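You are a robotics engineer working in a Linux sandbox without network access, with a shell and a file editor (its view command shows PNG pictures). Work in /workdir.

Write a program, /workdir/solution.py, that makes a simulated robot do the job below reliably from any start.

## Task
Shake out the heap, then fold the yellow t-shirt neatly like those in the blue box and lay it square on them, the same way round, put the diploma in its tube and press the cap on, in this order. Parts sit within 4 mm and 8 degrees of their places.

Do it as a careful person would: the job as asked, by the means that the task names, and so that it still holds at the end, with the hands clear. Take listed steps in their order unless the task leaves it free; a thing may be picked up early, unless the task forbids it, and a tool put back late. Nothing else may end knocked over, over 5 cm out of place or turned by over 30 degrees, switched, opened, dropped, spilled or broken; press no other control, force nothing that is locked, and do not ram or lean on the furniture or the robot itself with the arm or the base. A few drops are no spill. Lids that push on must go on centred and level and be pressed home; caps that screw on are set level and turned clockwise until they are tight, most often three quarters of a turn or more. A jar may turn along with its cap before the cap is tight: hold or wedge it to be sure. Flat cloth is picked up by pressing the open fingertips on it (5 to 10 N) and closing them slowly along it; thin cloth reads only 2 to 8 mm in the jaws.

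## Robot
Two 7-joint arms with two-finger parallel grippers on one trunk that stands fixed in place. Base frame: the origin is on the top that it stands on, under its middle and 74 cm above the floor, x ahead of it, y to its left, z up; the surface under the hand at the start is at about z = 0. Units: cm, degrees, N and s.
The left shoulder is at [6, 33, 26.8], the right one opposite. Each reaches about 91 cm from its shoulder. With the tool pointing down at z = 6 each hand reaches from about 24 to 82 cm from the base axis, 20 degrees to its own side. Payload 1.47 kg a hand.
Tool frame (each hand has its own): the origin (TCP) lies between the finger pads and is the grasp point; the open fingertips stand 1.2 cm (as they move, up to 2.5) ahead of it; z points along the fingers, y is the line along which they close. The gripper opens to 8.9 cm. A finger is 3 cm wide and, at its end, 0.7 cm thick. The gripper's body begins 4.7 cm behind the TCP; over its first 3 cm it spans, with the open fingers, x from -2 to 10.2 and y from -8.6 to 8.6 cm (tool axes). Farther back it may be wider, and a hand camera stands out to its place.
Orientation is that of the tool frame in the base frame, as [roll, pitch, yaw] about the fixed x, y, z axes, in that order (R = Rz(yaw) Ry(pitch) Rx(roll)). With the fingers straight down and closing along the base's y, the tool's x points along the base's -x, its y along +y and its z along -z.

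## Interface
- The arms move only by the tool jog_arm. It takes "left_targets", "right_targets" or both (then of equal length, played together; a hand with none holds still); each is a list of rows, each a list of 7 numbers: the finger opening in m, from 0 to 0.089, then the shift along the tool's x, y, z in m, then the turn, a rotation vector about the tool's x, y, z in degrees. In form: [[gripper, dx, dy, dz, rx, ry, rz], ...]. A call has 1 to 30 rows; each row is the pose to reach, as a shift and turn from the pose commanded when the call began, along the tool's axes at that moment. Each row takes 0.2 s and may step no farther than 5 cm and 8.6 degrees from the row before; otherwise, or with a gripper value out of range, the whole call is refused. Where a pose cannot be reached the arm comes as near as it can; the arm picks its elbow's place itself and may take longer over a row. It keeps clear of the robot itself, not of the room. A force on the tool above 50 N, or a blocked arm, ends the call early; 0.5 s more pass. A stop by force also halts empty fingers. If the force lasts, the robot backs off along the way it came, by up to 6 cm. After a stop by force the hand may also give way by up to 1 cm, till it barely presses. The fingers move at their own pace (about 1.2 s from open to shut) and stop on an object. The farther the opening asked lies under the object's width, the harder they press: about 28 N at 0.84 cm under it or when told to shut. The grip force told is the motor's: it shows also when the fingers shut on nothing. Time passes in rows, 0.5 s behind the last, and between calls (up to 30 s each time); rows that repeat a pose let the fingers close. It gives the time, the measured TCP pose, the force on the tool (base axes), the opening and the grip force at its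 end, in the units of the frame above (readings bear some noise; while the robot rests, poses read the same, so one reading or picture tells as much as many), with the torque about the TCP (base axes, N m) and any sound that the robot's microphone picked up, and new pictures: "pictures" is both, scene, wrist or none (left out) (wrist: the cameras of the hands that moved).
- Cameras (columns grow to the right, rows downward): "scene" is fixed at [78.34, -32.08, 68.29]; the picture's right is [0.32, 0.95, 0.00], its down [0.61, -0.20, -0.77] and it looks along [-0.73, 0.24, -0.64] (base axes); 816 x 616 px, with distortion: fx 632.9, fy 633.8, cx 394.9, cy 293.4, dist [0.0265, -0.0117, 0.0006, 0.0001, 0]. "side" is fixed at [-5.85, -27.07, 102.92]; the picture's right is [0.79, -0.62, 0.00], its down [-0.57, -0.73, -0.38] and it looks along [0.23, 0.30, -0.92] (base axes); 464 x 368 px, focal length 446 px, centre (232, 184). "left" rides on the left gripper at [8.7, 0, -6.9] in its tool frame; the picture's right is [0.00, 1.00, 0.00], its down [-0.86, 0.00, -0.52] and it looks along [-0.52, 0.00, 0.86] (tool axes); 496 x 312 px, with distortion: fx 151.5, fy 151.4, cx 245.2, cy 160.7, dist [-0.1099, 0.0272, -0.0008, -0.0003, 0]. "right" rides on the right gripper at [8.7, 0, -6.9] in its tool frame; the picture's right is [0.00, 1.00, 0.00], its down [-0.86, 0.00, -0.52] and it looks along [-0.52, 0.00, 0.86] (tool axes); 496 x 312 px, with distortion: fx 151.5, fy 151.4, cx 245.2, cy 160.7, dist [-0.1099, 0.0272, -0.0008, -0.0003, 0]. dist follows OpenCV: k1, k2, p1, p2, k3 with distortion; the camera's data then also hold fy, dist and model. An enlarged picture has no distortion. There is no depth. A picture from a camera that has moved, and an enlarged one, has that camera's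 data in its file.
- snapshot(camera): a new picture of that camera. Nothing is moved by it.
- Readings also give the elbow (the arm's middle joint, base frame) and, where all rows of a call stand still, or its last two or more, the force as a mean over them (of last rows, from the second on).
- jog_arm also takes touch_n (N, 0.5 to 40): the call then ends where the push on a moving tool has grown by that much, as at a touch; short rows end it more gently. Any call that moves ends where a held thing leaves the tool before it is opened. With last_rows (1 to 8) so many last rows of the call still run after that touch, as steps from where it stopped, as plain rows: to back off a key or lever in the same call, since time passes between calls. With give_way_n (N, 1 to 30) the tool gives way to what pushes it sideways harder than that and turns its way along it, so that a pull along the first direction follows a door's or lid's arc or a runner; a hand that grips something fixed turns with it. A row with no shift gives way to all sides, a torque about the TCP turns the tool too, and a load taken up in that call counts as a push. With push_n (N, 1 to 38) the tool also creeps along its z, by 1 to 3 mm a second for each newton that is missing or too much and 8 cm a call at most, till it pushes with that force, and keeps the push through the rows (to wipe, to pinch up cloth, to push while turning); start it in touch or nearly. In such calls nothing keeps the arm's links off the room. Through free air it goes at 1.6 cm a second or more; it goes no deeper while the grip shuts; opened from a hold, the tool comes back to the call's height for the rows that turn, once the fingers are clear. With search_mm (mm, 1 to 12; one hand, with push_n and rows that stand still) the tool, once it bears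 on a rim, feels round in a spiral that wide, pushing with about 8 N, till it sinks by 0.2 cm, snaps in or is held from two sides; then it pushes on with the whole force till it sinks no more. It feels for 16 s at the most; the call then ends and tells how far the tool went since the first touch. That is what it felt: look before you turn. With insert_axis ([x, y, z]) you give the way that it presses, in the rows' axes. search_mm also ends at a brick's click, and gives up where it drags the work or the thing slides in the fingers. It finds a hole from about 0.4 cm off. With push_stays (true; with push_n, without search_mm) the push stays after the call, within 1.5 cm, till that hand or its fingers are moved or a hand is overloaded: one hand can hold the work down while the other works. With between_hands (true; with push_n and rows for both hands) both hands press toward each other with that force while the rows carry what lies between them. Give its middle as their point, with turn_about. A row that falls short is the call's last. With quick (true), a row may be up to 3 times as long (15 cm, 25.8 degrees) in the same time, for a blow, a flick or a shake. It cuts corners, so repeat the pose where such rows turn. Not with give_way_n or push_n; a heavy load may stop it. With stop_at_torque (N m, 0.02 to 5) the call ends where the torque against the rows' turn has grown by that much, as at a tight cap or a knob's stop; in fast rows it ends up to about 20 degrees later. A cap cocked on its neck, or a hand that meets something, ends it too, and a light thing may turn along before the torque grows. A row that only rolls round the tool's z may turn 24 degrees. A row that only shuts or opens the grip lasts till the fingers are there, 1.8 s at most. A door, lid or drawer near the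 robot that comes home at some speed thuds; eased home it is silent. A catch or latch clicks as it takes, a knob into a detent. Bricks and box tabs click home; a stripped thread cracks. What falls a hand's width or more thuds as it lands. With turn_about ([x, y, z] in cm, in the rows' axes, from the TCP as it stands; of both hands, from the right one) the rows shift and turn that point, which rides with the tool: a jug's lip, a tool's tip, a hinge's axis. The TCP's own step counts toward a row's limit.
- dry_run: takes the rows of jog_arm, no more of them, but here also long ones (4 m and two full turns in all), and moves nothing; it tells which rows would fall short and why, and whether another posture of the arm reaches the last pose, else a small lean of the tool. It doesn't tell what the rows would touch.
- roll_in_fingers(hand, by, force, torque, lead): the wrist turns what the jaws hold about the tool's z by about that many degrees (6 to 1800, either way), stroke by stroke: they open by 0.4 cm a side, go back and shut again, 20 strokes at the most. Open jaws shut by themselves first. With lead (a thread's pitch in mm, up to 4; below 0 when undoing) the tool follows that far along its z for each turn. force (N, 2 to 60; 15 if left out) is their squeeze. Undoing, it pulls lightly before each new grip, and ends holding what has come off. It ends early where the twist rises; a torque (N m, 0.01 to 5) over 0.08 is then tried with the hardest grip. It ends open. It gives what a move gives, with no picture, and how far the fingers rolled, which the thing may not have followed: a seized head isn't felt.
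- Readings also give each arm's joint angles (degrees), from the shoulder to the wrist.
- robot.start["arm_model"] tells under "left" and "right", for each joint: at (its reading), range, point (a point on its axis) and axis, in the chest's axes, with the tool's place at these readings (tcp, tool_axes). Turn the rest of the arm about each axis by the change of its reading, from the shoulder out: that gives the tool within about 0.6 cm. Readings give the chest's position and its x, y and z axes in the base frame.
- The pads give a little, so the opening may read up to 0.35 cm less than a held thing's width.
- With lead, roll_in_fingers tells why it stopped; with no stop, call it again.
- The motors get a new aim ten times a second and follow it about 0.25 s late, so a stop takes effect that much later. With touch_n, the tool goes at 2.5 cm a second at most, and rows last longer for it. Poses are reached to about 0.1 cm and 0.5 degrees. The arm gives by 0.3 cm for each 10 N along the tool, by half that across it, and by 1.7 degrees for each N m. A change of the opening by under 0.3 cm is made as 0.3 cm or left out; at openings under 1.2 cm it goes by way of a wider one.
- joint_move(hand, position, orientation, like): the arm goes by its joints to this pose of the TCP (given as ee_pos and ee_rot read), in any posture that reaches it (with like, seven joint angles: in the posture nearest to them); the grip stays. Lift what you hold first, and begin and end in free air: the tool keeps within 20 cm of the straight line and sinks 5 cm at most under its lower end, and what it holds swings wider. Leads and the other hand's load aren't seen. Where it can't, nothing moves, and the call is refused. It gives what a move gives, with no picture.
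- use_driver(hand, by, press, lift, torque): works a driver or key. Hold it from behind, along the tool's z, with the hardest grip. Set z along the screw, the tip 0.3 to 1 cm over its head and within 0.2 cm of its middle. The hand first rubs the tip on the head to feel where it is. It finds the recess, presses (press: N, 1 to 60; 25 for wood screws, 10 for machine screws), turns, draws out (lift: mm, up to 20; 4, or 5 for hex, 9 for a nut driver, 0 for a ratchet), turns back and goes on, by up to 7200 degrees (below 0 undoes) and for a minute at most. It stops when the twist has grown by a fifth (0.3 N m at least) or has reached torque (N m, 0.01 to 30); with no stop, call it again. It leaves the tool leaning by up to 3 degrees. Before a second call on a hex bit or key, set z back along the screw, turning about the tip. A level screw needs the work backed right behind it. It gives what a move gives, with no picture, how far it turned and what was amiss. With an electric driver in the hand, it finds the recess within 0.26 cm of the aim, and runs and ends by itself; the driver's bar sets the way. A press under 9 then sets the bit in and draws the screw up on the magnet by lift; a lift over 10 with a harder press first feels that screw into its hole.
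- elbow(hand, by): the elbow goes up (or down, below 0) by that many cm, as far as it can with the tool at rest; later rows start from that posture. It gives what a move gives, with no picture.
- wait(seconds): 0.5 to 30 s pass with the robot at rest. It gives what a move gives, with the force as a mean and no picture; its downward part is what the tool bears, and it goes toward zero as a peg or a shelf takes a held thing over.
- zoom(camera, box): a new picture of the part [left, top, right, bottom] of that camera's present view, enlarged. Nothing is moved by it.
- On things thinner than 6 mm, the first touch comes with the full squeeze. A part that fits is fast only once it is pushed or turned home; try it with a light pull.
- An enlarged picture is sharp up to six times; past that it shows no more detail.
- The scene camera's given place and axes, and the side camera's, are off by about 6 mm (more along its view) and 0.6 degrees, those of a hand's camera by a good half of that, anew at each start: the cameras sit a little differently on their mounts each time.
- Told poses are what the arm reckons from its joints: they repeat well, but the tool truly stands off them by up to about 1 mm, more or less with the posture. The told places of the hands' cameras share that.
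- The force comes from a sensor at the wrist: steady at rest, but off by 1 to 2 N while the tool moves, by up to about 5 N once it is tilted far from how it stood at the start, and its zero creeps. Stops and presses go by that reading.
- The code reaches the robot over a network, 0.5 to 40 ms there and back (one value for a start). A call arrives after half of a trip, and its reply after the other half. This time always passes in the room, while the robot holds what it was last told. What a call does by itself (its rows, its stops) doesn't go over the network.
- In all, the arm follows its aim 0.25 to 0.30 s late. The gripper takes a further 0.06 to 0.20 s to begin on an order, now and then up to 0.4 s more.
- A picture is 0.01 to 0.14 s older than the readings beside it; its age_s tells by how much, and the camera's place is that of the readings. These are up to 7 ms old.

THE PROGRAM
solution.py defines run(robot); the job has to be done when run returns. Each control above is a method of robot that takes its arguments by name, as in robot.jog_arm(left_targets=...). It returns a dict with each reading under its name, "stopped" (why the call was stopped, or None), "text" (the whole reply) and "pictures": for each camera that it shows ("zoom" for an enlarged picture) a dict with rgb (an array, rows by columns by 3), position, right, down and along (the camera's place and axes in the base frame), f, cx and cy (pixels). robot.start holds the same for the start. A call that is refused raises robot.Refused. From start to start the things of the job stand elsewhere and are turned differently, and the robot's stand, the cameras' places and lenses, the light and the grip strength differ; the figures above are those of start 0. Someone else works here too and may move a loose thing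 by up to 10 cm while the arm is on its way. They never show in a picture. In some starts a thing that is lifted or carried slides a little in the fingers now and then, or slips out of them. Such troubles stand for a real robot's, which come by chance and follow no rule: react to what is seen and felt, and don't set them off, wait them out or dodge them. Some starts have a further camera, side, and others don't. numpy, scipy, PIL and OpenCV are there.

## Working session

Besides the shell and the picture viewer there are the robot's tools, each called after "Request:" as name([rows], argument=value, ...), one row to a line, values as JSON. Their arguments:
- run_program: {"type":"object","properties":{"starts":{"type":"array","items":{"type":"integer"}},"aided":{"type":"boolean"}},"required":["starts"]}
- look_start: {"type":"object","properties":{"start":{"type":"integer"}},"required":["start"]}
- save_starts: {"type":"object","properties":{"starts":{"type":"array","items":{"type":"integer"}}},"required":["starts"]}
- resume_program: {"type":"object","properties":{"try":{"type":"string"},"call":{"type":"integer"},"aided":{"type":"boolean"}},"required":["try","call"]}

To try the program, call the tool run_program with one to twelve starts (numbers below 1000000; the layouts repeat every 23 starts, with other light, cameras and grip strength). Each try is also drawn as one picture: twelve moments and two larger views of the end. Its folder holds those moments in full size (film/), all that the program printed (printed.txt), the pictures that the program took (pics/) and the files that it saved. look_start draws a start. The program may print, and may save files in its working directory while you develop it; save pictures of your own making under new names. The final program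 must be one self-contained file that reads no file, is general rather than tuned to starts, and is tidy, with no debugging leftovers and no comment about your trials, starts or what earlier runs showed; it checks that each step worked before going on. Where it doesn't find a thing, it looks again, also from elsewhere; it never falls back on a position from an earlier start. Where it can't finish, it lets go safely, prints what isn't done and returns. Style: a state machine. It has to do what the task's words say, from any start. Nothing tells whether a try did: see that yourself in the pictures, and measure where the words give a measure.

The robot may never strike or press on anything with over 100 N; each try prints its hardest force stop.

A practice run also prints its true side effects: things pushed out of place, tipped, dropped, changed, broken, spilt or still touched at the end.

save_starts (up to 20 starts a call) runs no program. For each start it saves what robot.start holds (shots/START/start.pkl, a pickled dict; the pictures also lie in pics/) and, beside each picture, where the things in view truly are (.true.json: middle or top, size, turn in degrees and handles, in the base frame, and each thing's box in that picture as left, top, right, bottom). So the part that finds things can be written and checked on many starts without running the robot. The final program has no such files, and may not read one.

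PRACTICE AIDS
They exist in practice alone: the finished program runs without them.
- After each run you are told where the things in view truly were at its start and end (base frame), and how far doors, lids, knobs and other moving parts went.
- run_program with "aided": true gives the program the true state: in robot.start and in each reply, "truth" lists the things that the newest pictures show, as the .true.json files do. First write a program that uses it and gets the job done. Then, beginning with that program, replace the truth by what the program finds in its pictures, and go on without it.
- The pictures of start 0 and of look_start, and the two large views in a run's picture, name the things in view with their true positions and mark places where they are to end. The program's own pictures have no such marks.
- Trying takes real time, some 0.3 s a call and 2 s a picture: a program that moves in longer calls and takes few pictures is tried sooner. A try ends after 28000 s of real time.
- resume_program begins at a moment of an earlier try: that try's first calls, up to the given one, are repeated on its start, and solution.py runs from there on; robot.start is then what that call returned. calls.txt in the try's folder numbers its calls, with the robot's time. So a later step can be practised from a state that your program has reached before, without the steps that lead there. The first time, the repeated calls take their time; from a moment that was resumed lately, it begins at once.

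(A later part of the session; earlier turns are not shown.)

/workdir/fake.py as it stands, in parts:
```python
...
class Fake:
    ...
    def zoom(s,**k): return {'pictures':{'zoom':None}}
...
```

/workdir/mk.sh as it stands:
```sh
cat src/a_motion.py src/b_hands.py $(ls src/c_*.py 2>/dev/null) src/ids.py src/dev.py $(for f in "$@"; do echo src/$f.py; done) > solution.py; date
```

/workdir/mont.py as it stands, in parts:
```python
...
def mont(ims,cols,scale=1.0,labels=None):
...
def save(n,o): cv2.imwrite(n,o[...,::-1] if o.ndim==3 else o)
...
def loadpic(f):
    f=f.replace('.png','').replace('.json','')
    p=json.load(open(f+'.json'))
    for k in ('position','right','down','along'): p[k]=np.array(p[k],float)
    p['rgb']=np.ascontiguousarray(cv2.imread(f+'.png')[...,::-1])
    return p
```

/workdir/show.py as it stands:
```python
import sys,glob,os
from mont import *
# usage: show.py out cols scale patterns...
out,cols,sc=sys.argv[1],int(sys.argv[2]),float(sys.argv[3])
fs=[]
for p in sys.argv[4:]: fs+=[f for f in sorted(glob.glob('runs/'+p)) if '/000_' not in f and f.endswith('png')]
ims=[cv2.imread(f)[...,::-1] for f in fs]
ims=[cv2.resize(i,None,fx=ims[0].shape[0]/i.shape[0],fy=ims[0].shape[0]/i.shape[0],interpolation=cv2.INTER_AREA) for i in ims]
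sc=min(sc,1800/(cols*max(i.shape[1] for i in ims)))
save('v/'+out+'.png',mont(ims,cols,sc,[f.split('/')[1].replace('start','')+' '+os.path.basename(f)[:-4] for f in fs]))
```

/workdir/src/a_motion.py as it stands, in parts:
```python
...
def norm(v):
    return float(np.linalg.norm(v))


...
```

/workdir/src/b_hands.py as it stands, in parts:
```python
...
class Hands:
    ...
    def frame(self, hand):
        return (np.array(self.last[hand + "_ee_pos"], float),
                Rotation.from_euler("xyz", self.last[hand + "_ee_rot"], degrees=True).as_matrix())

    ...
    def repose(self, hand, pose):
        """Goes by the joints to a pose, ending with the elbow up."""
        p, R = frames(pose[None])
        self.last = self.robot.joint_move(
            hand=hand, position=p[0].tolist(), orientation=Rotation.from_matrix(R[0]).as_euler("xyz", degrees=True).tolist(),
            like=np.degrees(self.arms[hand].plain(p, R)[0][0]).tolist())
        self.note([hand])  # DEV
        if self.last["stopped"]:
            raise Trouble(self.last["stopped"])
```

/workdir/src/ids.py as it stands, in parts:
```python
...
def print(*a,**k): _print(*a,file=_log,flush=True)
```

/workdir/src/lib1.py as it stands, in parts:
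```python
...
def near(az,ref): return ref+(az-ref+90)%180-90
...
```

```bash
cd /workdir; cut -c1-200 runs/010_start1/log.txt | grep -v -E "^(left|right|chest|clock)" | tail -62
```

```text
   T {'name': 'folded yellow t-shirt', 'centre': [-23.8, -12.5, 3.5], 'size': [18.9, 22.9, 2.1], 'yaw': 23.0, 'tilt': 0, 'foot_top_z': [2.5, 4.6]}
   T {'name': 'folded yellow t-shirt', 'centre': [-24.0, -11.9, 1.4], 'size': [18.9, 22.9, 2.1], 'yaw': 22.0, 'tilt': 0, 'foot_top_z': [0.2, 2.6]}
   T {'name': 'blue shirt box', 'centre': [-24.1, -12.2, 1.8], 'size': [24.5, 28.5, 3.5], 'yaw': 23.0, 'tilt': 0, 'foot_top_z': [0.0, 3.5]}
   T {'name': 'blue diploma tube', 'centre': [41.0, -9.9, 8.5], 'size': [4.2, 4.2, 15.7], 'yaw': 0.0, 'tilt': 0, 'foot_top_z': [0.6, 16.3]}
[18.5|23] view r:[29.7,-18.4,32.7] [20,-21,-8] F[-0.2,-0.2,-0.5] w8.89 [1.0, 28.8, 99.0, 3.0]  
   T {'name': 'rolled diploma', 'centre': [41.0, -18.4, 8.0], 'size': [2.7, 2.7, 14.8], 'yaw': 0.0, 'tilt': 0, 'foot_top_z': [0.6, 15.4]}
   T {'name': 'gold tube cap', 'centre': [41.0, -26.9, 1.6], 'size': [4.4, 4.4, 1.9], 'yaw': 0.0, 'tilt': 0, 'foot_top_z': [0.6, 2.5]}
   T {'name': 'blue diploma tube', 'centre': [41.0, -9.9, 8.5], 'size': [4.2, 4.2, 15.7], 'yaw': 0.0, 'tilt': 0, 'foot_top_z': [0.6, 16.3]}
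[22.1|29] close r:[41.1,-9.9,21.3] [120,0,0] F[-0.1,0.1,0.1] w8.89 [0.8, 14.5, 99.0, 3.3]  
[26.7|34] close r:[41.0,-9.9,21.3] [-44,0,0] F[0.0,0.1,0.0] w8.89 [1.9, 12.9, 99.0, 3.3]  
[27.6|36] close r:[41.0,-9.9,21.3] [-60,0,0] F[-0.1,0.2,0.1] w8.89   
[28.6|38] close r:[40.9,-18.4,20.4] [-60,0,0] F[-0.2,0.4,-0.2] w8.89 [0.0, 19.2, 99.0, 3.3]  
[33.2|43] close r:[41.0,-18.3,20.4] [104,0,0] F[0.3,-0.3,0.1] w8.89 [1.9, 21.4, 99.0, 3.3]  
[34.1|45] close r:[41.0,-18.4,20.4] [120,0,0] F[0.0,-0.2,-0.1] w8.89   
[38.7|49] run r:[41.0,-18.4,20.1] [-42,0,0] F[-0.3,0.0,0.1] w4.49 [2.6, 21.4, 99.0, 3.3]  
[40.9|51] run r:[41.0,-18.4,13.2] [-90,0,0] F[-0.2,0.2,-0.3] w4.49   
[42.6|56] run r:[41.0,-18.4,13.2] [-90,0,0] F[-0.1,-0.1,0.1] w2.65   
[44.2|59] run r:[41.0,-18.4,20.0] [-90,0,0] F[-0.2,0.3,-0.3] w2.65 [0.0, 26.2, 99.0, 3.3]  
[46.3|65] run r:[41.0,-9.8,30.5] [-90,0,0] F[0.1,0.1,0.0] w2.65 [0.0, 18.9, 99.0, 3.3]  
   T {'name': 'rolled diploma', 'centre': [41.0, -9.8, 25.3], 'size': [2.7, 2.7, 14.8], 'yaw': 0.0, 'tilt': 0, 'foot_top_z': [17.9, 32.7]}
   T {'name': 'gold tube cap', 'centre': [41.0, -26.9, 1.6], 'size': [4.4, 4.4, 1.9], 'yaw': 0.0, 'tilt': 0, 'foot_top_z': [0.6, 2.5]}
   T {'name': 'blue diploma tube', 'centre': [41.0, -9.9, 8.5], 'size': [4.2, 4.2, 15.7], 'yaw': 0.0, 'tilt': 0, 'foot_top_z': [0.6, 16.3]}
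[48.7|70] run r:[41.0,-9.9,26.0] [-90,0,0] F[0.0,-0.1,-0.2] w2.65 [0.0, 17.8, 99.0, 3.3]  
[50.2|72] run r:[41.0,-9.9,16.8] [-90,0,0] F[0.2,0.2,0.1] w2.65 [0.0, 17.6, 99.0, 3.3]  
[51.4|74] run r:[41.0,-9.9,16.8] [-90,0,0] F[0.0,0.0,0.0] w4.52   
[52.4|79] run r:[41.0,-9.9,22.0] [-90,0,0] F[0.3,-0.1,0.0] w4.52 [0.0, 17.6, 99.0, 3.3]  
   T {'name': 'rolled diploma', 'centre': [41.0, -9.9, 8.4], 'size': [2.7, 2.7, 14.8], 'yaw': 0.0, 'tilt': 0, 'foot_top_z': [1.0, 15.8]}
   T {'name': 'gold tube cap', 'centre': [41.0, -26.9, 1.6], 'size': [4.4, 4.4, 1.9], 'yaw': 0.0, 'tilt': 0, 'foot_top_z': [0.6, 2.5]}
   T {'name': 'blue diploma tube', 'centre': [41.0, -9.9, 8.5], 'size': [4.2, 4.2, 15.7], 'yaw': 0.0, 'tilt': 0, 'foot_top_z': [0.6, 16.3]}
[53.9|80] run r:[41.0,-27.0,22.0] [-90,0,0] F[-0.4,-0.2,-0.1] w8.85 [0.0, 20.9, 99.0, 3.3]  
[56.1|83] close r:[40.9,-26.8,9.9] [-150,0,0] F[0.1,0.1,0.2] w8.85 [0.2, 34.8, 99.0, 3.3]  
[60.6|87] close r:[41.0,-26.9,10.0] [14,0,0] F[0.1,0.1,0.1] w8.85 [1.9, 36.1, 99.0, 3.3]  
[61.6|90] close r:[41.0,-26.9,10.0] [30,0,0] F[0.1,-0.2,0.0] w8.85   
   T {'name': 'rolled diploma', 'centre': [41.0, -9.9, 8.4], 'size': [2.7, 2.7, 14.8], 'yaw': 0.0, 'tilt': 0, 'foot_top_z': [1.0, 15.8]}
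   T {'name': 'gold tube cap', 'centre': [41.0, -26.9, 1.6], 'size': [4.4, 4.4, 1.9], 'yaw': 0.0, 'tilt': 0, 'foot_top_z': [0.6, 2.5]}
   T {'name': 'blue diploma tube', 'centre': [41.0, -9.9, 8.5], 'size': [4.2, 4.2, 15.7], 'yaw': 0.0, 'tilt': 0, 'foot_top_z': [0.6, 16.3]}
[63.4|94] run r:[41.0,-26.9,1.0] [0,0,0] F[-0.2,-0.1,0.2] w5.97 [0.1, 36.3, 99.0, 3.3]  
[65.1|98] run r:[41.0,-26.9,1.0] [0,0,0] F[-0.2,-0.2,0.3] w4.37   
[68.5|106] run r:[41.2,-9.9,17.7] [0,0,0] F[0.1,0.1,0.0] w4.37 [0.0, 18.0, 99.0, 3.3]  
   T {'name': 'rolled diploma', 'centre': [41.0, -9.9, 8.4], 'size': [2.7, 2.7, 14.8], 'yaw': 0.0, 'tilt': 0, 'foot_top_z': [1.0, 15.8]}
   T {'name': 'gold tube cap', 'centre': [41.1, -9.9, 18.3], 'size': [4.4, 4.4, 1.9], 'yaw': 0.0, 'tilt': 0, 'foot_top_z': [17.3, 19.2]}
   T {'name': 'blue diploma tube', 'centre': [41.0, -9.9, 8.5], 'size': [4.2, 4.2, 15.7], 'yaw': 0.0, 'tilt': 0, 'foot_top_z': [0.6, 16.3]}
[70.3|109] run r:[41.2,-9.8,16.5] [0,0,0] F[0.2,0.0,-0.1] w4.37 [0.0, 18.7, 99.0, 3.3] stopped in row 6 (right hand): the force on the tool changed by as much as was asked; the commanded pose now l 
[88.1|141] run r:[41.0,-10.3,15.6] [0,0,0] F[0.5,1.0,6.6] w4.37   
the right tool went since the first touch: [-0.26, -0.53, -0.01]
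   T {'name': 'rolled diploma', 'centre': [40.9, -10.2, 8.4], 'size': [2.7, 2.7, 14.8], 'yaw': 1.0, 'tilt': 2, 'foot_top_z': [1.0, 15.9]}
   T {'name': 'gold tube cap', 'centre': [41.0, -10.4, 16.2], 'size': [4.4, 4.4, 1.9], 'yaw': 0.0, 'tilt': 2, 'foot_top_z': [15.1, 17.2]}
   T {'name': 'blue diploma tube', 'centre': [41.0, -10.1, 8.5], 'size': [4.2, 4.2, 15.7], 'yaw': 1.0, 'tilt': 2, 'foot_top_z': [0.6, 16.4]}
[90.3|144] run r:[41.1,-10.3,15.7] [0,0,0] F[0.0,-0.1,0.2] w6.51   
[91.4|145] run r:[40.8,-10.0,20.5] [0,1,0] F[-0.1,0.0,0.1] w6.51 [0.0, 17.3, 99.0, 3.3]  
[93.0|146] run r:[40.8,-10.0,20.4] [0,1,0] F[0.1,0.1,0.1] w1.48   
   T {'name': 'rolled diploma', 'centre': [40.9, -10.0, 8.4], 'size': [2.7, 2.7, 14.8], 'yaw': 1.0, 'tilt': 0, 'foot_top_z': [1.0, 15.8]}
   T {'name': 'gold tube cap', 'centre': [40.9, -10.0, 16.2], 'size': [4.4, 4.4, 1.9], 'yaw': -1.0, 'tilt': 0, 'foot_top_z': [15.2, 17.1]}
   T {'name': 'blue diploma tube', 'centre': [40.9, -9.9, 8.5], 'size': [4.2, 4.2, 15.7], 'yaw': 2.0, 'tilt': 0, 'foot_top_z': [0.6, 16.3]}
[93.8|148] run r:[41.0,-10.0,18.1] [0,0,0] F[0.0,0.0,0.1] w1.48 [0.0, 18.2, 99.0, 3.3]  
[95.2|151] run r:[41.1,-9.9,17.3] [0,0,0] F[-0.3,-0.1,1.2] w1.48 [0.0, 18.6, 99.0, 3.3] stopped in row 5 (right hand): the force on the tool changed by as much as was asked; the commanded pose now l 
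[97.4|156] run r:[41.4,-9.6,17.2] [0,0,-1] F[-4.2,-2.5,31.1] w1.56   
heard: snap
[99.0|161] run r:[40.6,-10.1,20.1] [0,0,0] F[-0.1,0.0,0.2] w8.89 [0.0, 16.2, 99.0, 3.3]  
   T {'name': 'rolled diploma', 'centre': [41.0, -9.9, 8.4], 'size': [2.7, 2.7, 14.8], 'yaw': 1.0, 'tilt': 0, 'foot_top_z': [1.0, 15.8]}
   T {'name': 'gold tube cap', 'centre': [41.0, -9.9, 16.1], 'size': [4.4, 4.4, 1.9], 'yaw': -1.0, 'tilt': 0, 'foot_top_z': [15.1, 17.0]}
   T {'name': 'blue diploma tube', 'centre': [41.0, -9.9, 8.5], 'size': [4.2, 4.2, 15.7], 'yaw': 2.0, 'tilt': 0, 'foot_top_z': [0.6, 16.3]}
```

```bash
cd /workdir && for k in 0 2 3 6 8 10 11 13 14 17 21; do echo "== $k"; grep -v -E "^(left|right|chest|clock|   T)" runs/010_start$k/log.txt | tail -12 | grep -v "99.0, 3.3\]  $" | cut -c1-75 | grep -v "w6.5\|w6.4\|w1.4. *$" | tail -6; done; grep -h "folded" runs/010_start*/log.txt | grep "3.5\]" | cut -c48-130 | uniq; python show.py a 4 1 '010_start[0238]/pics/00[0-9]*zoom.png'  '010_start[0238]/pics/01[0-2]*zoom.png'; ls runs/010_start0/pics | grep png | tr '\n' ' '
```

```text
== 0
[65.2|99] run r:[40.9,-26.9,1.0] [0,0,0] F[-0.1,-0.2,0.2] w4.37   
[70.3|110] run r:[41.0,-9.9,15.6] [0,0,0] F[0.1,0.1,1.4] w4.37 [0.0, 18.8, 
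[72.9|117] run r:[41.5,-9.6,15.3] [0,-1,-1] F[-1.4,-1.1,25.0] w4.37   
heard: snap
[79.8|129] run r:[41.0,-9.9,17.1] [0,0,0] F[-0.1,-0.1,1.0] w1.47 [0.0, 18.6
[81.9|132] run r:[41.4,-9.6,17.1] [0,0,0] F[-5.9,-3.3,29.7] w1.51   
== 2
[68.0|105] run r:[41.0,-26.9,1.0] [0,0,0] F[-0.4,-0.1,0.2] w4.36   
[73.7|115] run r:[41.2,-9.7,15.7] [0,0,0] F[-0.2,0.2,0.8] w4.36 [0.0, 18.6,
[76.2|123] run r:[41.6,-9.4,15.5] [0,-1,0] F[-2.7,-2.1,25.3] w4.36   
heard: snap
[80.9|130] run r:[40.7,-10.2,19.4] [0,1,0] F[0.1,0.1,0.2] w1.52   
[83.4|135] run r:[41.0,-9.9,17.1] [0,0,0] F[-0.1,0.2,1.2] w1.52 [0.0, 18.6,
== 3
[70.6|112] run r:[41.3,-9.6,16.7] [0,0,0] F[0.1,0.1,0.5] w4.35 [0.0, 18.5, 
[87.8|139] run r:[41.0,-9.3,16.7] [0,0,0] F[1.4,-0.8,8.1] w4.35   
the right tool went since the first touch: [-0.43, 0.18, 0.03]
[91.9|144] run r:[40.8,-10.0,20.5] [0,1,0] F[0.0,0.1,0.0] w1.53   
[93.8|148] run r:[41.0,-9.8,18.3] [0,0,0] F[-0.2,0.1,1.9] w1.53 [0.0, 18.6,
[95.9|153] run r:[41.5,-9.5,17.7] [0,-1,-1] F[-1.7,-1.9,28.2] w2.00   
== 6
[72.3|109] run r:[41.2,-9.7,16.6] [0,0,0] F[0.0,-0.1,0.4] w4.35 [0.0, 18.6,
[75.0|118] run r:[41.7,-9.5,15.3] [0,-1,0] F[-1.3,-2.3,24.0] w4.35   
heard: snap
[79.6|123] run r:[40.5,-10.0,19.5] [0,1,0] F[0.4,0.1,-0.2] w1.52   
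[82.1|130] run r:[41.0,-9.9,17.1] [0,0,0] F[0.0,0.1,0.9] w1.52 [0.0, 18.7, 
[84.3|133] run r:[41.4,-9.6,17.1] [0,0,0] F[-4.5,-3.6,30.7] w1.57   
== 8
[71.8|113] run r:[41.0,-9.9,15.6] [0,0,0] F[-0.4,0.3,0.7] w4.35 [0.0, 18.8,
[74.3|120] run r:[41.5,-9.6,15.4] [0,-1,-1] F[-2.4,-0.7,25.4] w4.35   
heard: snap
[79.0|125] run r:[40.6,-10.2,19.3] [0,1,1] F[-0.1,0.1,-0.1] w1.50   
[81.4|131] run r:[41.0,-9.9,17.1] [0,0,0] F[-0.2,0.3,0.5] w1.50 [0.0, 18.5,
[83.6|134] run r:[41.4,-9.6,17.1] [0,0,0] F[-5.6,-2.9,29.8] w1.56   
== 10
[66.2|98] run r:[41.0,-26.9,1.0] [0,0,0] F[0.3,0.1,-0.3] w4.36   
[70.8|108] run r:[41.2,-9.7,16.6] [0,0,0] F[0.0,-0.2,0.2] w4.36 [0.0, 18.7,
[73.3|116] run r:[41.5,-9.5,14.5] [0,-1,0] F[-1.1,-1.6,19.6] w4.36   
heard: snap
[80.6|126] run r:[41.0,-9.9,17.1] [0,0,0] F[0.0,-0.1,0.6] w1.48 [0.0, 18.7,
[82.7|129] run r:[41.3,-9.6,17.1] [0,0,-1] F[-5.6,-3.5,31.7] w1.60   
== 11
[65.8|102] run r:[41.0,-26.9,1.0] [0,0,0] F[0.5,0.3,0.0] w4.35   
[70.2|112] run r:[41.4,-9.6,16.7] [0,0,0] F[0.2,0.3,0.3] w4.35 [0.0, 18.5, 
[87.3|145] run r:[41.0,-9.4,16.7] [0,0,0] F[1.6,-0.4,8.0] w4.35   
the right tool went since the first touch: [-0.49, 0.18, 0.05]
[92.9|152] run r:[41.2,-9.8,18.4] [0,-1,0] F[0.2,0.3,1.9] w1.47 [0.0, 18.6,
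[95.1|157] run r:[41.6,-9.6,17.9] [0,-1,-1] F[-2.5,-2.3,28.9] w1.89   
== 13
[86.8|142] run r:[41.0,-10.3,15.5] [0,-1,0] F[0.1,1.0,8.0] w4.36   
the right tool went since the first touch: [-0.17, -0.49, 0.0]
[90.9|147] run r:[40.9,-10.0,20.5] [0,0,0] F[0.2,0.2,-0.2] w1.52   
[93.2|151] run r:[41.0,-9.9,17.3] [0,0,0] F[-0.1,-0.3,0.5] w1.52 [0.0, 18.6
[95.8|156] run r:[41.4,-9.7,17.1] [0,0,0] F[-3.6,-3.4,29.2] w1.56   
heard: snap
== 14
[74.0|115] run r:[41.2,-9.7,16.8] [0,0,0] F[0.0,0.0,0.4] w4.37 [0.0, 18.6, 
[76.6|122] run r:[41.7,-9.5,15.0] [0,-1,0] F[-1.5,-2.6,21.3] w4.37   
heard: snap
[81.4|126] run r:[40.7,-10.1,19.6] [0,1,0] F[0.1,-0.1,-0.1] w1.52   
[83.9|131] run r:[41.0,-9.9,17.1] [0,0,0] F[0.0,0.1,0.8] w1.52 [0.0, 18.6, 
[86.1|134] run r:[41.4,-9.6,17.1] [0,0,-1] F[-4.4,-4.3,29.9] w1.59   
== 17
the right tool went since the first touch: [-0.16, -0.13, -4.59]
heard: snap
stopped in row 10 (right hand): it sank and bears again, or is held from tw
[80.8|131] run r:[41.0,-9.9,21.0] [0,0,0] F[0.0,-0.2,0.0] w1.50   
[83.1|134] run r:[41.0,-9.9,17.2] [0,0,0] F[0.0,-0.3,0.9] w1.50 [0.0, 18.6,
[85.2|138] run r:[41.3,-9.6,17.2] [0,0,0] F[-6.0,-3.3,30.3] w1.61   
== 21
the right tool went since the first touch: [0.21, 0.08, -1.08]
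heard: snap
stopped in row 10 (right hand): it sank and bears again, or is held from tw
[77.0|130] run r:[41.0,-9.9,21.0] [0,0,0] F[0.1,0.0,-0.2] w1.52   
[79.4|133] run r:[41.0,-9.9,17.2] [0,0,0] F[0.0,0.1,0.8] w1.52 [0.0, 18.6, 
[82.1|138] run r:[41.4,-9.7,17.1] [0,0,-1] F[-4.7,-4.8,29.6] w1.63   
: [-23.7, -10.8, 3.5], 'size': [18.9, 22.9, 2.1], 'yaw': 26.0, 'tilt': 0, 'foot_top
: [-23.8, -12.5, 3.5], 'size': [18.9, 22.9, 2.1], 'yaw': 23.0, 'tilt': 0, 'foot_top
: [-28.1, -12.9, 3.5], 'size': [18.9, 22.9, 2.1], 'yaw': -2.0, 'tilt': 0, 'foot_top
: [-23.9, -18.2, 3.5], 'size': [18.9, 22.9, 2.1], 'yaw': -10.0, 'tilt': 0, 'foot_to
: [-25.7, -15.4, 3.5], 'size': [18.9, 22.9, 2.1], 'yaw': 14.0, 'tilt': 0, 'foot_top
: [-26.8, -19.5, 3.5], 'size': [18.9, 22.9, 2.1], 'yaw': 6.0, 'tilt': 0, 'foot_top_
: [-26.3, -21.0, 3.5], 'size': [18.9, 22.9, 2.1], 'yaw': -1.0, 'tilt': 0, 'foot_top
: [-24.1, -17.3, 3.5], 'size': [18.9, 22.9, 2.1], 'yaw': 21.0, 'tilt': 0, 'foot_top
: [-25.2, -19.0, 3.5], 'size': [18.9, 22.9, 2.1], 'yaw': 13.0, 'tilt': 0, 'foot_top
: [-23.2, -17.9, 3.5], 'size': [18.9, 22.9, 2.1], 'yaw': -8.0, 'tilt': 0, 'foot_top
: [-26.6, -16.5, 3.5], 'size': [18.9, 22.9, 2.1], 'yaw': -9.0, 'tilt': 0, 'foot_top
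: [-26.4, -19.3, 3.5], 'size': [18.9, 22.9, 2.1], 'yaw': 0.0, 'tilt': 0, 'foot_top_
000_left.png 000_right.png 000_scene.png 000_side.png 005_right.png 006_zoom.png 009_right.png 010_zoom.png 013_right.png 014_zoom.png 016_zoom.png 020_zoom.png 022_zoom.png 026_zoom.png 030_right.png 030_scene.png 032_right.png 032_scene.png 033_zoom.png 038_right.png 038_scene.png 041_zoom.png 045_zoom.png 046_right.png 048_right.png 048_scene.png 049_right.png 049_scene.png 051_right.png 051_scene.png 055_right.png 060_right.png 060_scene.png 
```

View /workdir/v/a.png

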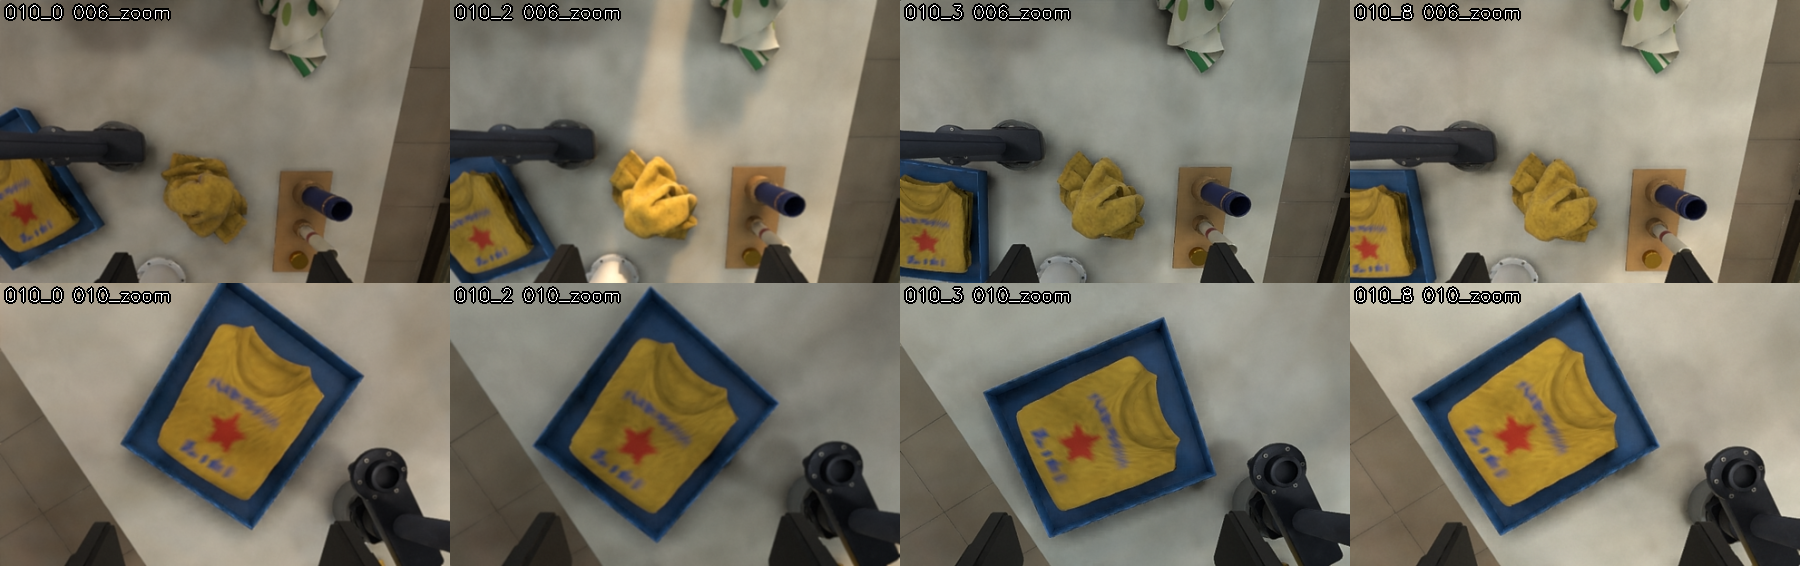

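```bash
cd /workdir && python show.py a 5 1 '010_start2/pics/01[4-9]*zoom.png' '010_start2/pics/0[234]*zoom.png' '010_start2/pics/060_right.png' '010_start2/pics/038_right.png' '010_start17/pics/01[4-9]*zoom.png' '010_start17/pics/0[234]*zoom.png' '010_start17/pics/048_right.png' '010_start17/pics/049_right.png'; grep -A14 "w4.3" runs/010_start17/log.txt | grep -v -E "^(left|right|chest|clock)" | cut -c1-330 | head -14
```

```text
[65.7|102] run r:[40.9,-26.8,1.1] [0,0,0] F[0.2,0.3,-0.3] w4.38   
[68.3|109] run r:[41.2,-9.8,17.6] [0,0,0] F[0.2,-0.1,0.0] w4.38 [0.0, 17.9, 99.0, 3.3]  
   T {'name': 'rolled diploma', 'centre': [41.0, -10.0, 8.4], 'size': [2.7, 2.7, 14.8], 'yaw': 0.0, 'tilt': 0, 'foot_top_z': [1.0, 15.8]}
   T {'name': 'gold tube cap', 'centre': [41.3, -9.8, 18.1], 'size': [4.4, 4.4, 1.9], 'yaw': 0.0, 'tilt': 0, 'foot_top_z': [17.1, 19.0]}
   T {'name': 'blue diploma tube', 'centre': [41.0, -9.9, 8.5], 'size': [4.2, 4.2, 15.7], 'yaw': 0.0, 'tilt': 0, 'foot_top_z': [0.6, 16.3]}
[70.0|112] run r:[41.2,-9.8,16.7] [0,0,0] F[0.1,-0.1,-0.3] w4.38 [0.0, 18.6, 99.0, 3.3] stopped in row 6 (right hand): the force on the tool changed by as much as was asked; the commanded pose now l 
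[77.0|127] run r:[41.1,-9.9,12.0] [0,-1,0] F[0.1,0.1,-0.6] w4.13  stopped in row 10 (right hand): it sank and bears again, or is held from two sides; the commanded pose is now  
```

View /workdir/v/a.png

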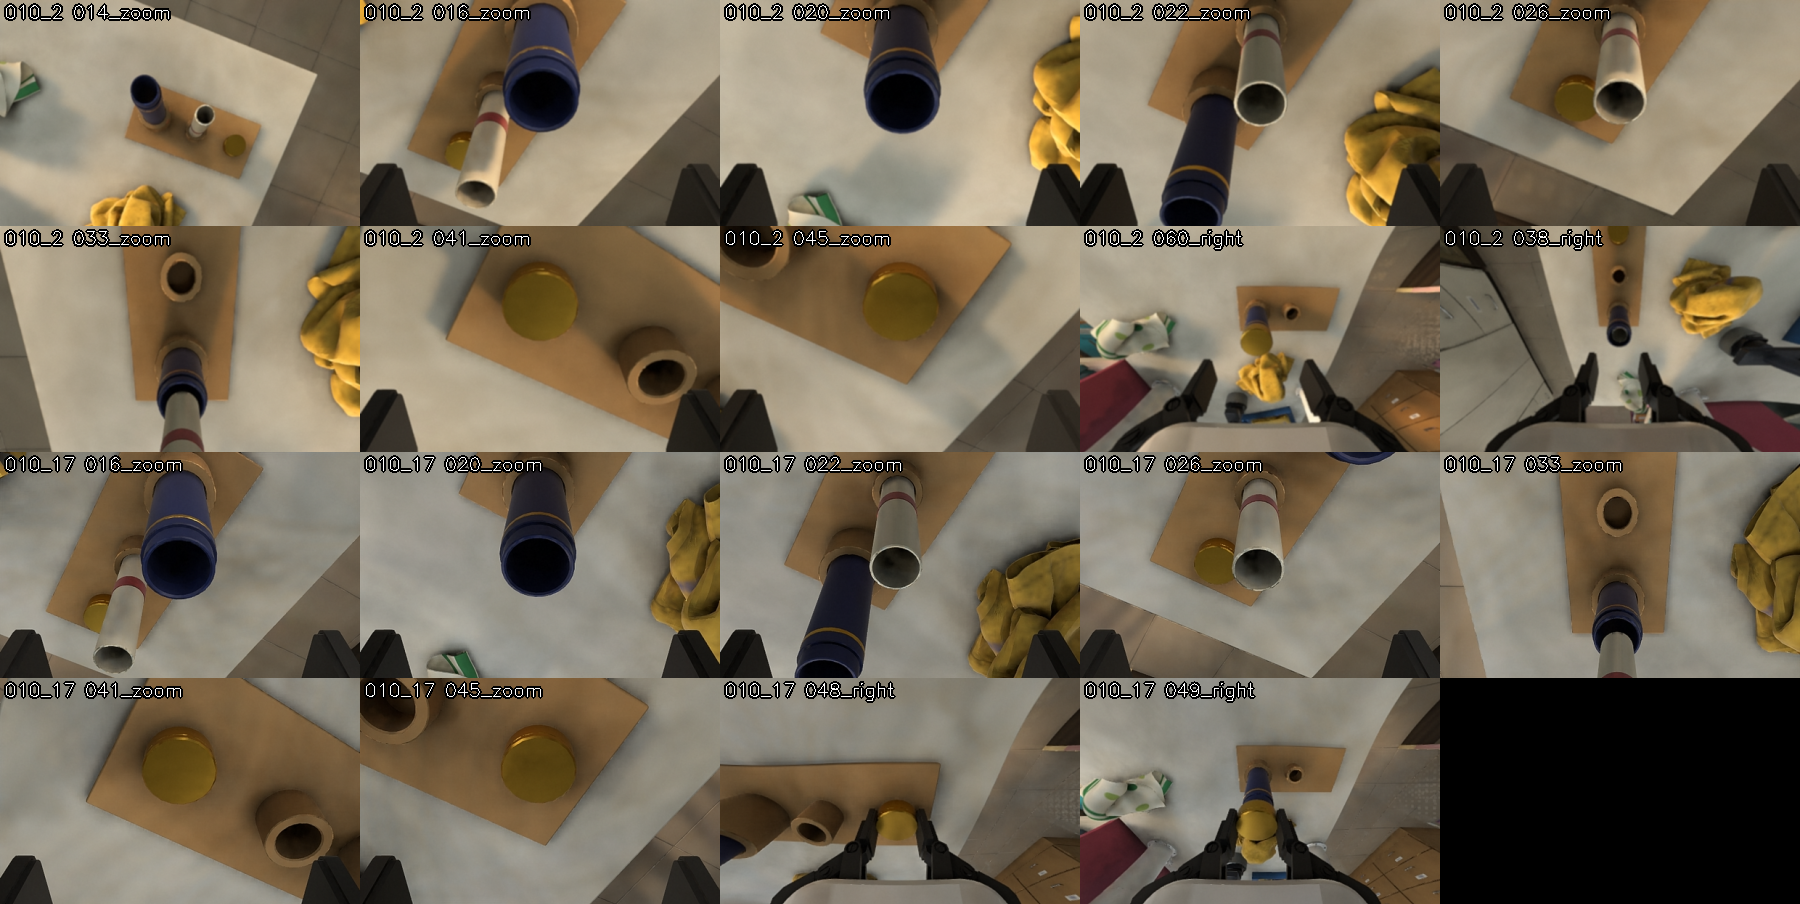

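```bash
cd /workdir && cat > src/c_see.py <<'E'


# ---------------------------------------------------------------- pictures

def project(picture, points):
    """The pixels at which a picture shows points of the base frame."""
    x, y, z = ((points - picture["position"]) @ picture[axis] for axis in ("right", "down", "along"))
    x, y = x / np.maximum(z, 0.1), y / np.maximum(z, 0.1)
    k1, k2, p1, p2, k3 = np.zeros(5) if picture.get("dist") is None else picture["dist"]
    r = x * x + y * y
    gain = 1 + r * (k1 + r * (k2 + r * k3))
    x, y = x * gain + 2 * p1 * x * y + p2 * (r + 2 * x * x), y * gain + p1 * (r + 2 * y * y) + 2 * p2 * x * y
    return np.stack([x * picture["f"] + picture["cx"], y * picture.get("fy", picture["f"]) + picture["cy"]], -1)


def table_colour(picture):
    """The colour of the table top, which fills most of a picture from above."""
    rgb = cv2.blur(picture["rgb"], (5, 5))[::4, ::4].reshape(-1, 3).astype(float)
    grey = rgb[rgb.min(1) > 0.65 * rgb.max(1)]
    return np.median(grey[grey.sum(1) > np.percentile(grey.sum(1), 35)], axis=0)


class Chart:
    """A picture redrawn as a map of a level plane, with the table's colour as white."""

    def __init__(self, picture, white, middle, reach, scale=5):
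        self.camera, self.scale, self.z = np.array(picture["position"], float), scale, middle[2]
        self.origin = np.array(middle[:2]) - reach
        self.grid = self.place(np.moveaxis(np.indices((int(2 * reach * scale) + 1,) * 2), 0, -1))
        pixels = project(picture, self.grid).astype(np.float32)
        self.rgb = cv2.remap(cv2.GaussianBlur((picture["rgb"] / white).astype(np.float32), (0, 0), 0.8),
                             pixels, None, cv2.INTER_LINEAR, borderMode=cv2.BORDER_REPLICATE)
        self.seen = ((pixels >= 0) & (pixels < picture["rgb"].shape[1::-1])).all(-1)
        r, g, b = np.moveaxis(self.rgb + 0.01, -1, 0)
        self.yellow = self.seen & (b < 0.5 * g) & (g > 0.62 * r) & (g < 1.02 * r) & (r > 0.14)
        self.red = self.seen & (g < 0.5 * r) & (b < 0.6 * r) & (r > 0.25)
        self.blue = self.seen & (r < 0.62 * b) & (g < 0.9 * b) & (b > 0.1)
        self.green = self.seen & (g > 1.1 * r) & (g > 1.2 * b) & (g > 0.2)
        self.brown = self.seen & (b > 0.52 * g) & (b < 0.8 * g) & (g > 0.55 * r) & (g < 0.8 * r) & (r > 0.2)

    def place(self, index):
        xy = np.asarray(index) / self.scale + self.origin
        return np.concatenate([xy, np.full(xy.shape[:-1] + (1,), self.z)], -1)

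    def index(self, points):
        return (np.asarray(points)[..., :2] - self.origin) * self.scale

    def sample(self, field, points):
        index = np.moveaxis(self.index(np.atleast_2d(points)), -1, 0)
        return ndimage.map_coordinates(field.astype(np.float32, copy=False), index, order=1, mode="nearest")

    def raised(self, points, z):
        """Where what is drawn at the points truly is, if it lies at height z."""
        return self.camera + (points - self.camera) * (self.camera[2] - z) / (self.camera[2] - points[..., 2:])

    def area(self, mask):
        return mask.sum() / self.scale ** 2

    def morph(self, mask, operation, size):
        kernel = cv2.getStructuringElement(cv2.MORPH_ELLIPSE, (int(size * self.scale) | 1,) * 2)
        return cv2.morphologyEx(mask.astype(np.uint8), operation, kernel) > 0

    def blobs(self, mask, least):
        """The connected parts of a mask that cover at least so many square cm, largest first."""
        labels, _ = ndimage.label(mask)
        sizes = np.bincount(labels.ravel())[1:] / self.scale ** 2
        return [labels == i + 1 for i in np.argsort(-sizes) if sizes[i] >= least]

    def outside(self, mask):
        """For each cell, how far it lies outside the mask (below zero inside)."""
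        inner, outer = (cv2.distanceTransform(m.astype(np.uint8), cv2.DIST_L2, 5) for m in (mask, ~mask))
        return (outer - inner + mask - 0.5) / self.scale

    def outline(self, mask):
        contours, _ = cv2.findContours(mask.astype(np.uint8), cv2.RETR_EXTERNAL, cv2.CHAIN_APPROX_NONE)
        return self.place(max(contours, key=len)[:, 0, ::-1])

    def cloth(self):
        """The yellow garments in view, largest first."""
        mask = ndimage.binary_fill_holes(self.morph(self.morph(self.yellow, cv2.MORPH_OPEN, 0.6), cv2.MORPH_CLOSE, 1.0))
        return self.blobs(self.morph(mask, cv2.MORPH_OPEN, 1.0), 60)

    def circle(self, near, reach, radius):
        """The centre of the best round edge of about a radius, and how clear that edge is."""
        logs = cv2.GaussianBlur(np.log(self.rgb + 0.08), (0, 0), 0.04 * self.scale)
        gx, gy = (np.gradient(logs, axis=axis) * self.scale for axis in (0, 1))
        strength = np.sqrt((gx * gx + gy * gy).sum(-1))
        weight = 1 / (strength + 1e-6) / (strength + 1.0)
        cos, sin = weight * (gx * gx - gy * gy).sum(-1), weight * 2 * (gx * gy).sum(-1)
        span = int(1.2 * radius * self.scale)
        x, y = np.mgrid[-span:span + 1, -span:span + 1] / self.scale
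        scores = []
        for size in radius * np.linspace(0.95, 1.05, 5):
            ring = np.exp(-((np.hypot(x, y) - size) * self.scale) ** 2)
            ring = ring / ring.sum() * np.exp(2j * np.arctan2(y, x))
            scores.append(cv2.filter2D(cos, -1, ring.real) + cv2.filter2D(sin, -1, ring.imag))
        score = np.max(scores, axis=0) * (np.linalg.norm(self.grid[..., :2] - near[:2], axis=-1) < reach) * self.seen
        return self.place(np.unravel_index(score.argmax(), score.shape)), float(score.max())
E
cat > dv.py <<'E'
import glob,os,sys
from mont import *
_src=''.join(open(f).read() for f in ['src/a_motion.py','src/b_hands.py']+sorted(glob.glob('src/c_*.py')))
exec(compile(_src,'cat','exec'))
def draw(c,masks=(),pts=(),lines=(),k=1):
    o=np.clip(c.rgb*170,0,255).astype(np.uint8)*c.seen[...,None]
    o=np.ascontiguousarray(cv2.resize(o,None,fx=k,fy=k))
    col=[(255,0,255),(0,255,255),(255,0,0),(0,255,0),(0,0,255),(255,255,255)]
    for i,m in enumerate(masks):
        cs,_=cv2.findContours(cv2.resize(m.astype(np.uint8),None,fx=k,fy=k),cv2.RETR_LIST,cv2.CHAIN_APPROX_NONE);cv2.drawContours(o,cs,-1,col[i%6],1)
    for i,l in enumerate(lines): cv2.polylines(o,[np.round(c.index(l)[:,::-1]*k).astype(np.int32)],False,col[(i+4)%6],1)
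    for i,p in enumerate(pts): cv2.circle(o,tuple(int(v) for v in np.round(c.index(p)[::-1]*k)),3,col[(i+2)%6],-1)
    return np.ascontiguousarray(o[::-1,::-1])
E
python - <<'E'
from dv import *
ims=[];L=[]
for d in sorted(glob.glob('runs/010_*')):
    p=loadpic(d+'/pics/006_zoom');w=table_colour(p)
    c=Chart(p,w,(21,0,0),38,5);ims.append(draw(c,[c.yellow,c.blue,c.red,c.green,c.brown]));L.append(d[9:])
    Z=sorted(glob.glob(d+'/pics/*zoom.png'));out=[]
    for (a,b),P,r in(((3,4),(41,-9.9,16.3),1.95),((5,6),(41,-18.4,15.4),1.27),((8,9),(41,-26.9,2.5),2.15)):
        R=[Chart(loadpic(Z[i]),w,P,5,24).circle(np.array(P),2,r) for i in(a,b)]
        out.append((np.round((R[0][0]+R[1][0])[:2]/2-P[:2],2).tolist(),round(norm(R[0][0]-R[1][0])/2,2),round(R[0][1],2),round(R[1][1],2)))
    print(d[9:],w,*out)
save('v/a.png',mont(ims[:8],4,1,L))
E
```

```text
start0 [133. 126. 112.] ([0.15, -0.23], 0.28, 0.78, 0.78) ([0.02, 0.02], 0.09, 0.88, 0.82) ([0.0, 0.06], 0.13, 0.65, 0.69)
start1 [186. 172. 156.] ([0.02, -0.04], 0.34, 0.73, 0.75) ([0.04, -0.04], 0.25, 0.79, 0.75) ([0.04, -0.04], 0.12, 0.65, 0.65)
start10 [161. 169. 163.] ([-0.04, -0.1], 0.55, 0.75, 0.76) ([-0.04, -0.17], 0.13, 0.84, 0.77) ([-0.06, -0.08], 0.22, 0.66, 0.68)
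start11 [163. 163. 151.] ([0.0, -0.08], 0.38, 0.81, 0.78) ([-0.02, -0.06], 0.44, 0.89, 0.77) ([0.02, -0.06], 0.49, 0.66, 0.68)
start13 [176. 168. 164.] ([0.06, 0.0], 0.54, 0.72, 0.74) ([-0.02, -0.02], 0.2, 0.77, 0.72) ([-0.04, 0.02], 0.17, 0.64, 0.63)
start14 [155. 151. 142.] ([-0.1, -0.1], 0.65, 0.73, 0.76) ([-0.08, -0.08], 0.21, 0.79, 0.77) ([-0.12, -0.06], 0.24, 0.64, 0.66)
start17 [152. 150. 140.] ([0.0, 0.02], 0.27, 0.83, 0.76) ([0.04, 0.02], 0.23, 0.91, 0.77) ([0.04, 0.04], 0.17, 0.69, 0.69)
start2 [160. 152. 136.] ([0.12, -0.17], 0.8, 0.8, 0.79) ([0.0, 0.02], 0.5, 0.89, 0.78) ([0.0, 0.1], 0.66, 0.68, 0.67)
start21 [158. 158. 148.] ([0.0, 0.04], 0.47, 0.85, 0.85) ([0.02, 0.04], 0.36, 0.9, 0.82) ([0.0, 0.0], 0.26, 0.69, 0.72)
start3 [139. 142. 132.] ([0.02, 0.0], 1.01, 0.76, 0.78) ([0.04, 0.0], 0.47, 0.82, 0.8) ([0.0, 0.0], 0.57, 0.71, 0.7)
start6 [130. 127. 114.] ([0.04, 0.0], 0.56, 0.77, 0.77) ([0.02, 0.0], 0.08, 0.8, 0.78) ([0.0, 0.04], 0.09, 0.67, 0.69)
start8 [174. 168. 151.] ([0.06, -0.02], 0.4, 0.84, 0.8) ([0.04, -0.02], 0.37, 0.89, 0.83) ([0.0, -0.02], 0.44, 0.66, 0.7)
```

View /workdir/v/a.png

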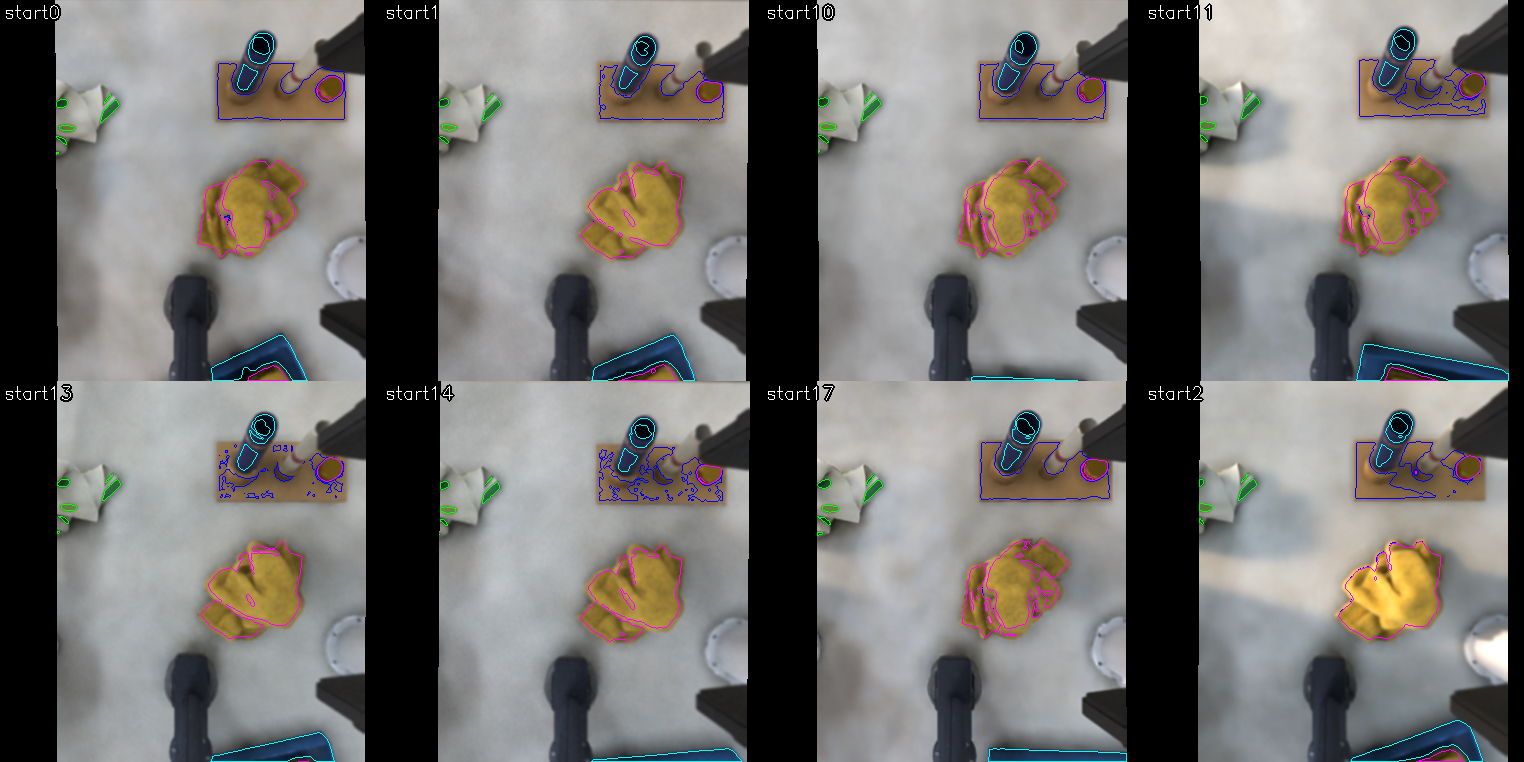

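```bash
cd /workdir && python - <<'E'
from dv import *
o=np.full((500,1000,3),255,np.uint8)
ims=[]
for d in sorted(glob.glob('runs/010_*'))+['runs/008_start0','runs/008_start1','runs/008_start2']:
    Z=sorted(glob.glob(d+'/pics/*zoom.png'))
    p=loadpic(Z[0]);w=table_colour(p)
    c=Chart(p,w,(21,0,0),38,5);X,Y=c.grid[...,0],c.grid[...,1]
    A=c.rgb[np.hypot(X-18,Y+(12.5 if '010' in d else -2))<6.5];B=c.rgb[(X>36)&(X<46)&(Y>-23)&(Y<-6)&((X<38)|(Y>-7))]
    for m,col in((A,(255,160,0)),(B,(0,0,255)))[:2 if '010' in d else 1]:
        for r,g,b in m[::3]:
            o[int(np.clip((1.05-g/r)*900,0,499)),int(np.clip(b/g*500,0,499))]=col
            o[int(np.clip((1.6-g)*300,0,499)),500+int(np.clip(b/g*500,0,499))]=col
    if d[-2:] in('t2','t3'):
        for i in(3,4): ims.append(draw(Chart(loadpic(Z[i]),w,(41,-9.9,16.3),3.5,35)))
for x in range(0,1000,50): o[::4,x]=0
for v in(.6,.7,.8,.9,1): o[int((1.05-v)*900),:500:4]=0
save('v/a.png',mont([o,mont(ims,2)],2)[:,:1500])
E
```

```text
Traceback (most recent call last):
  File "<stdin>", line 14, in <module>
IndexError: list index out of range
```

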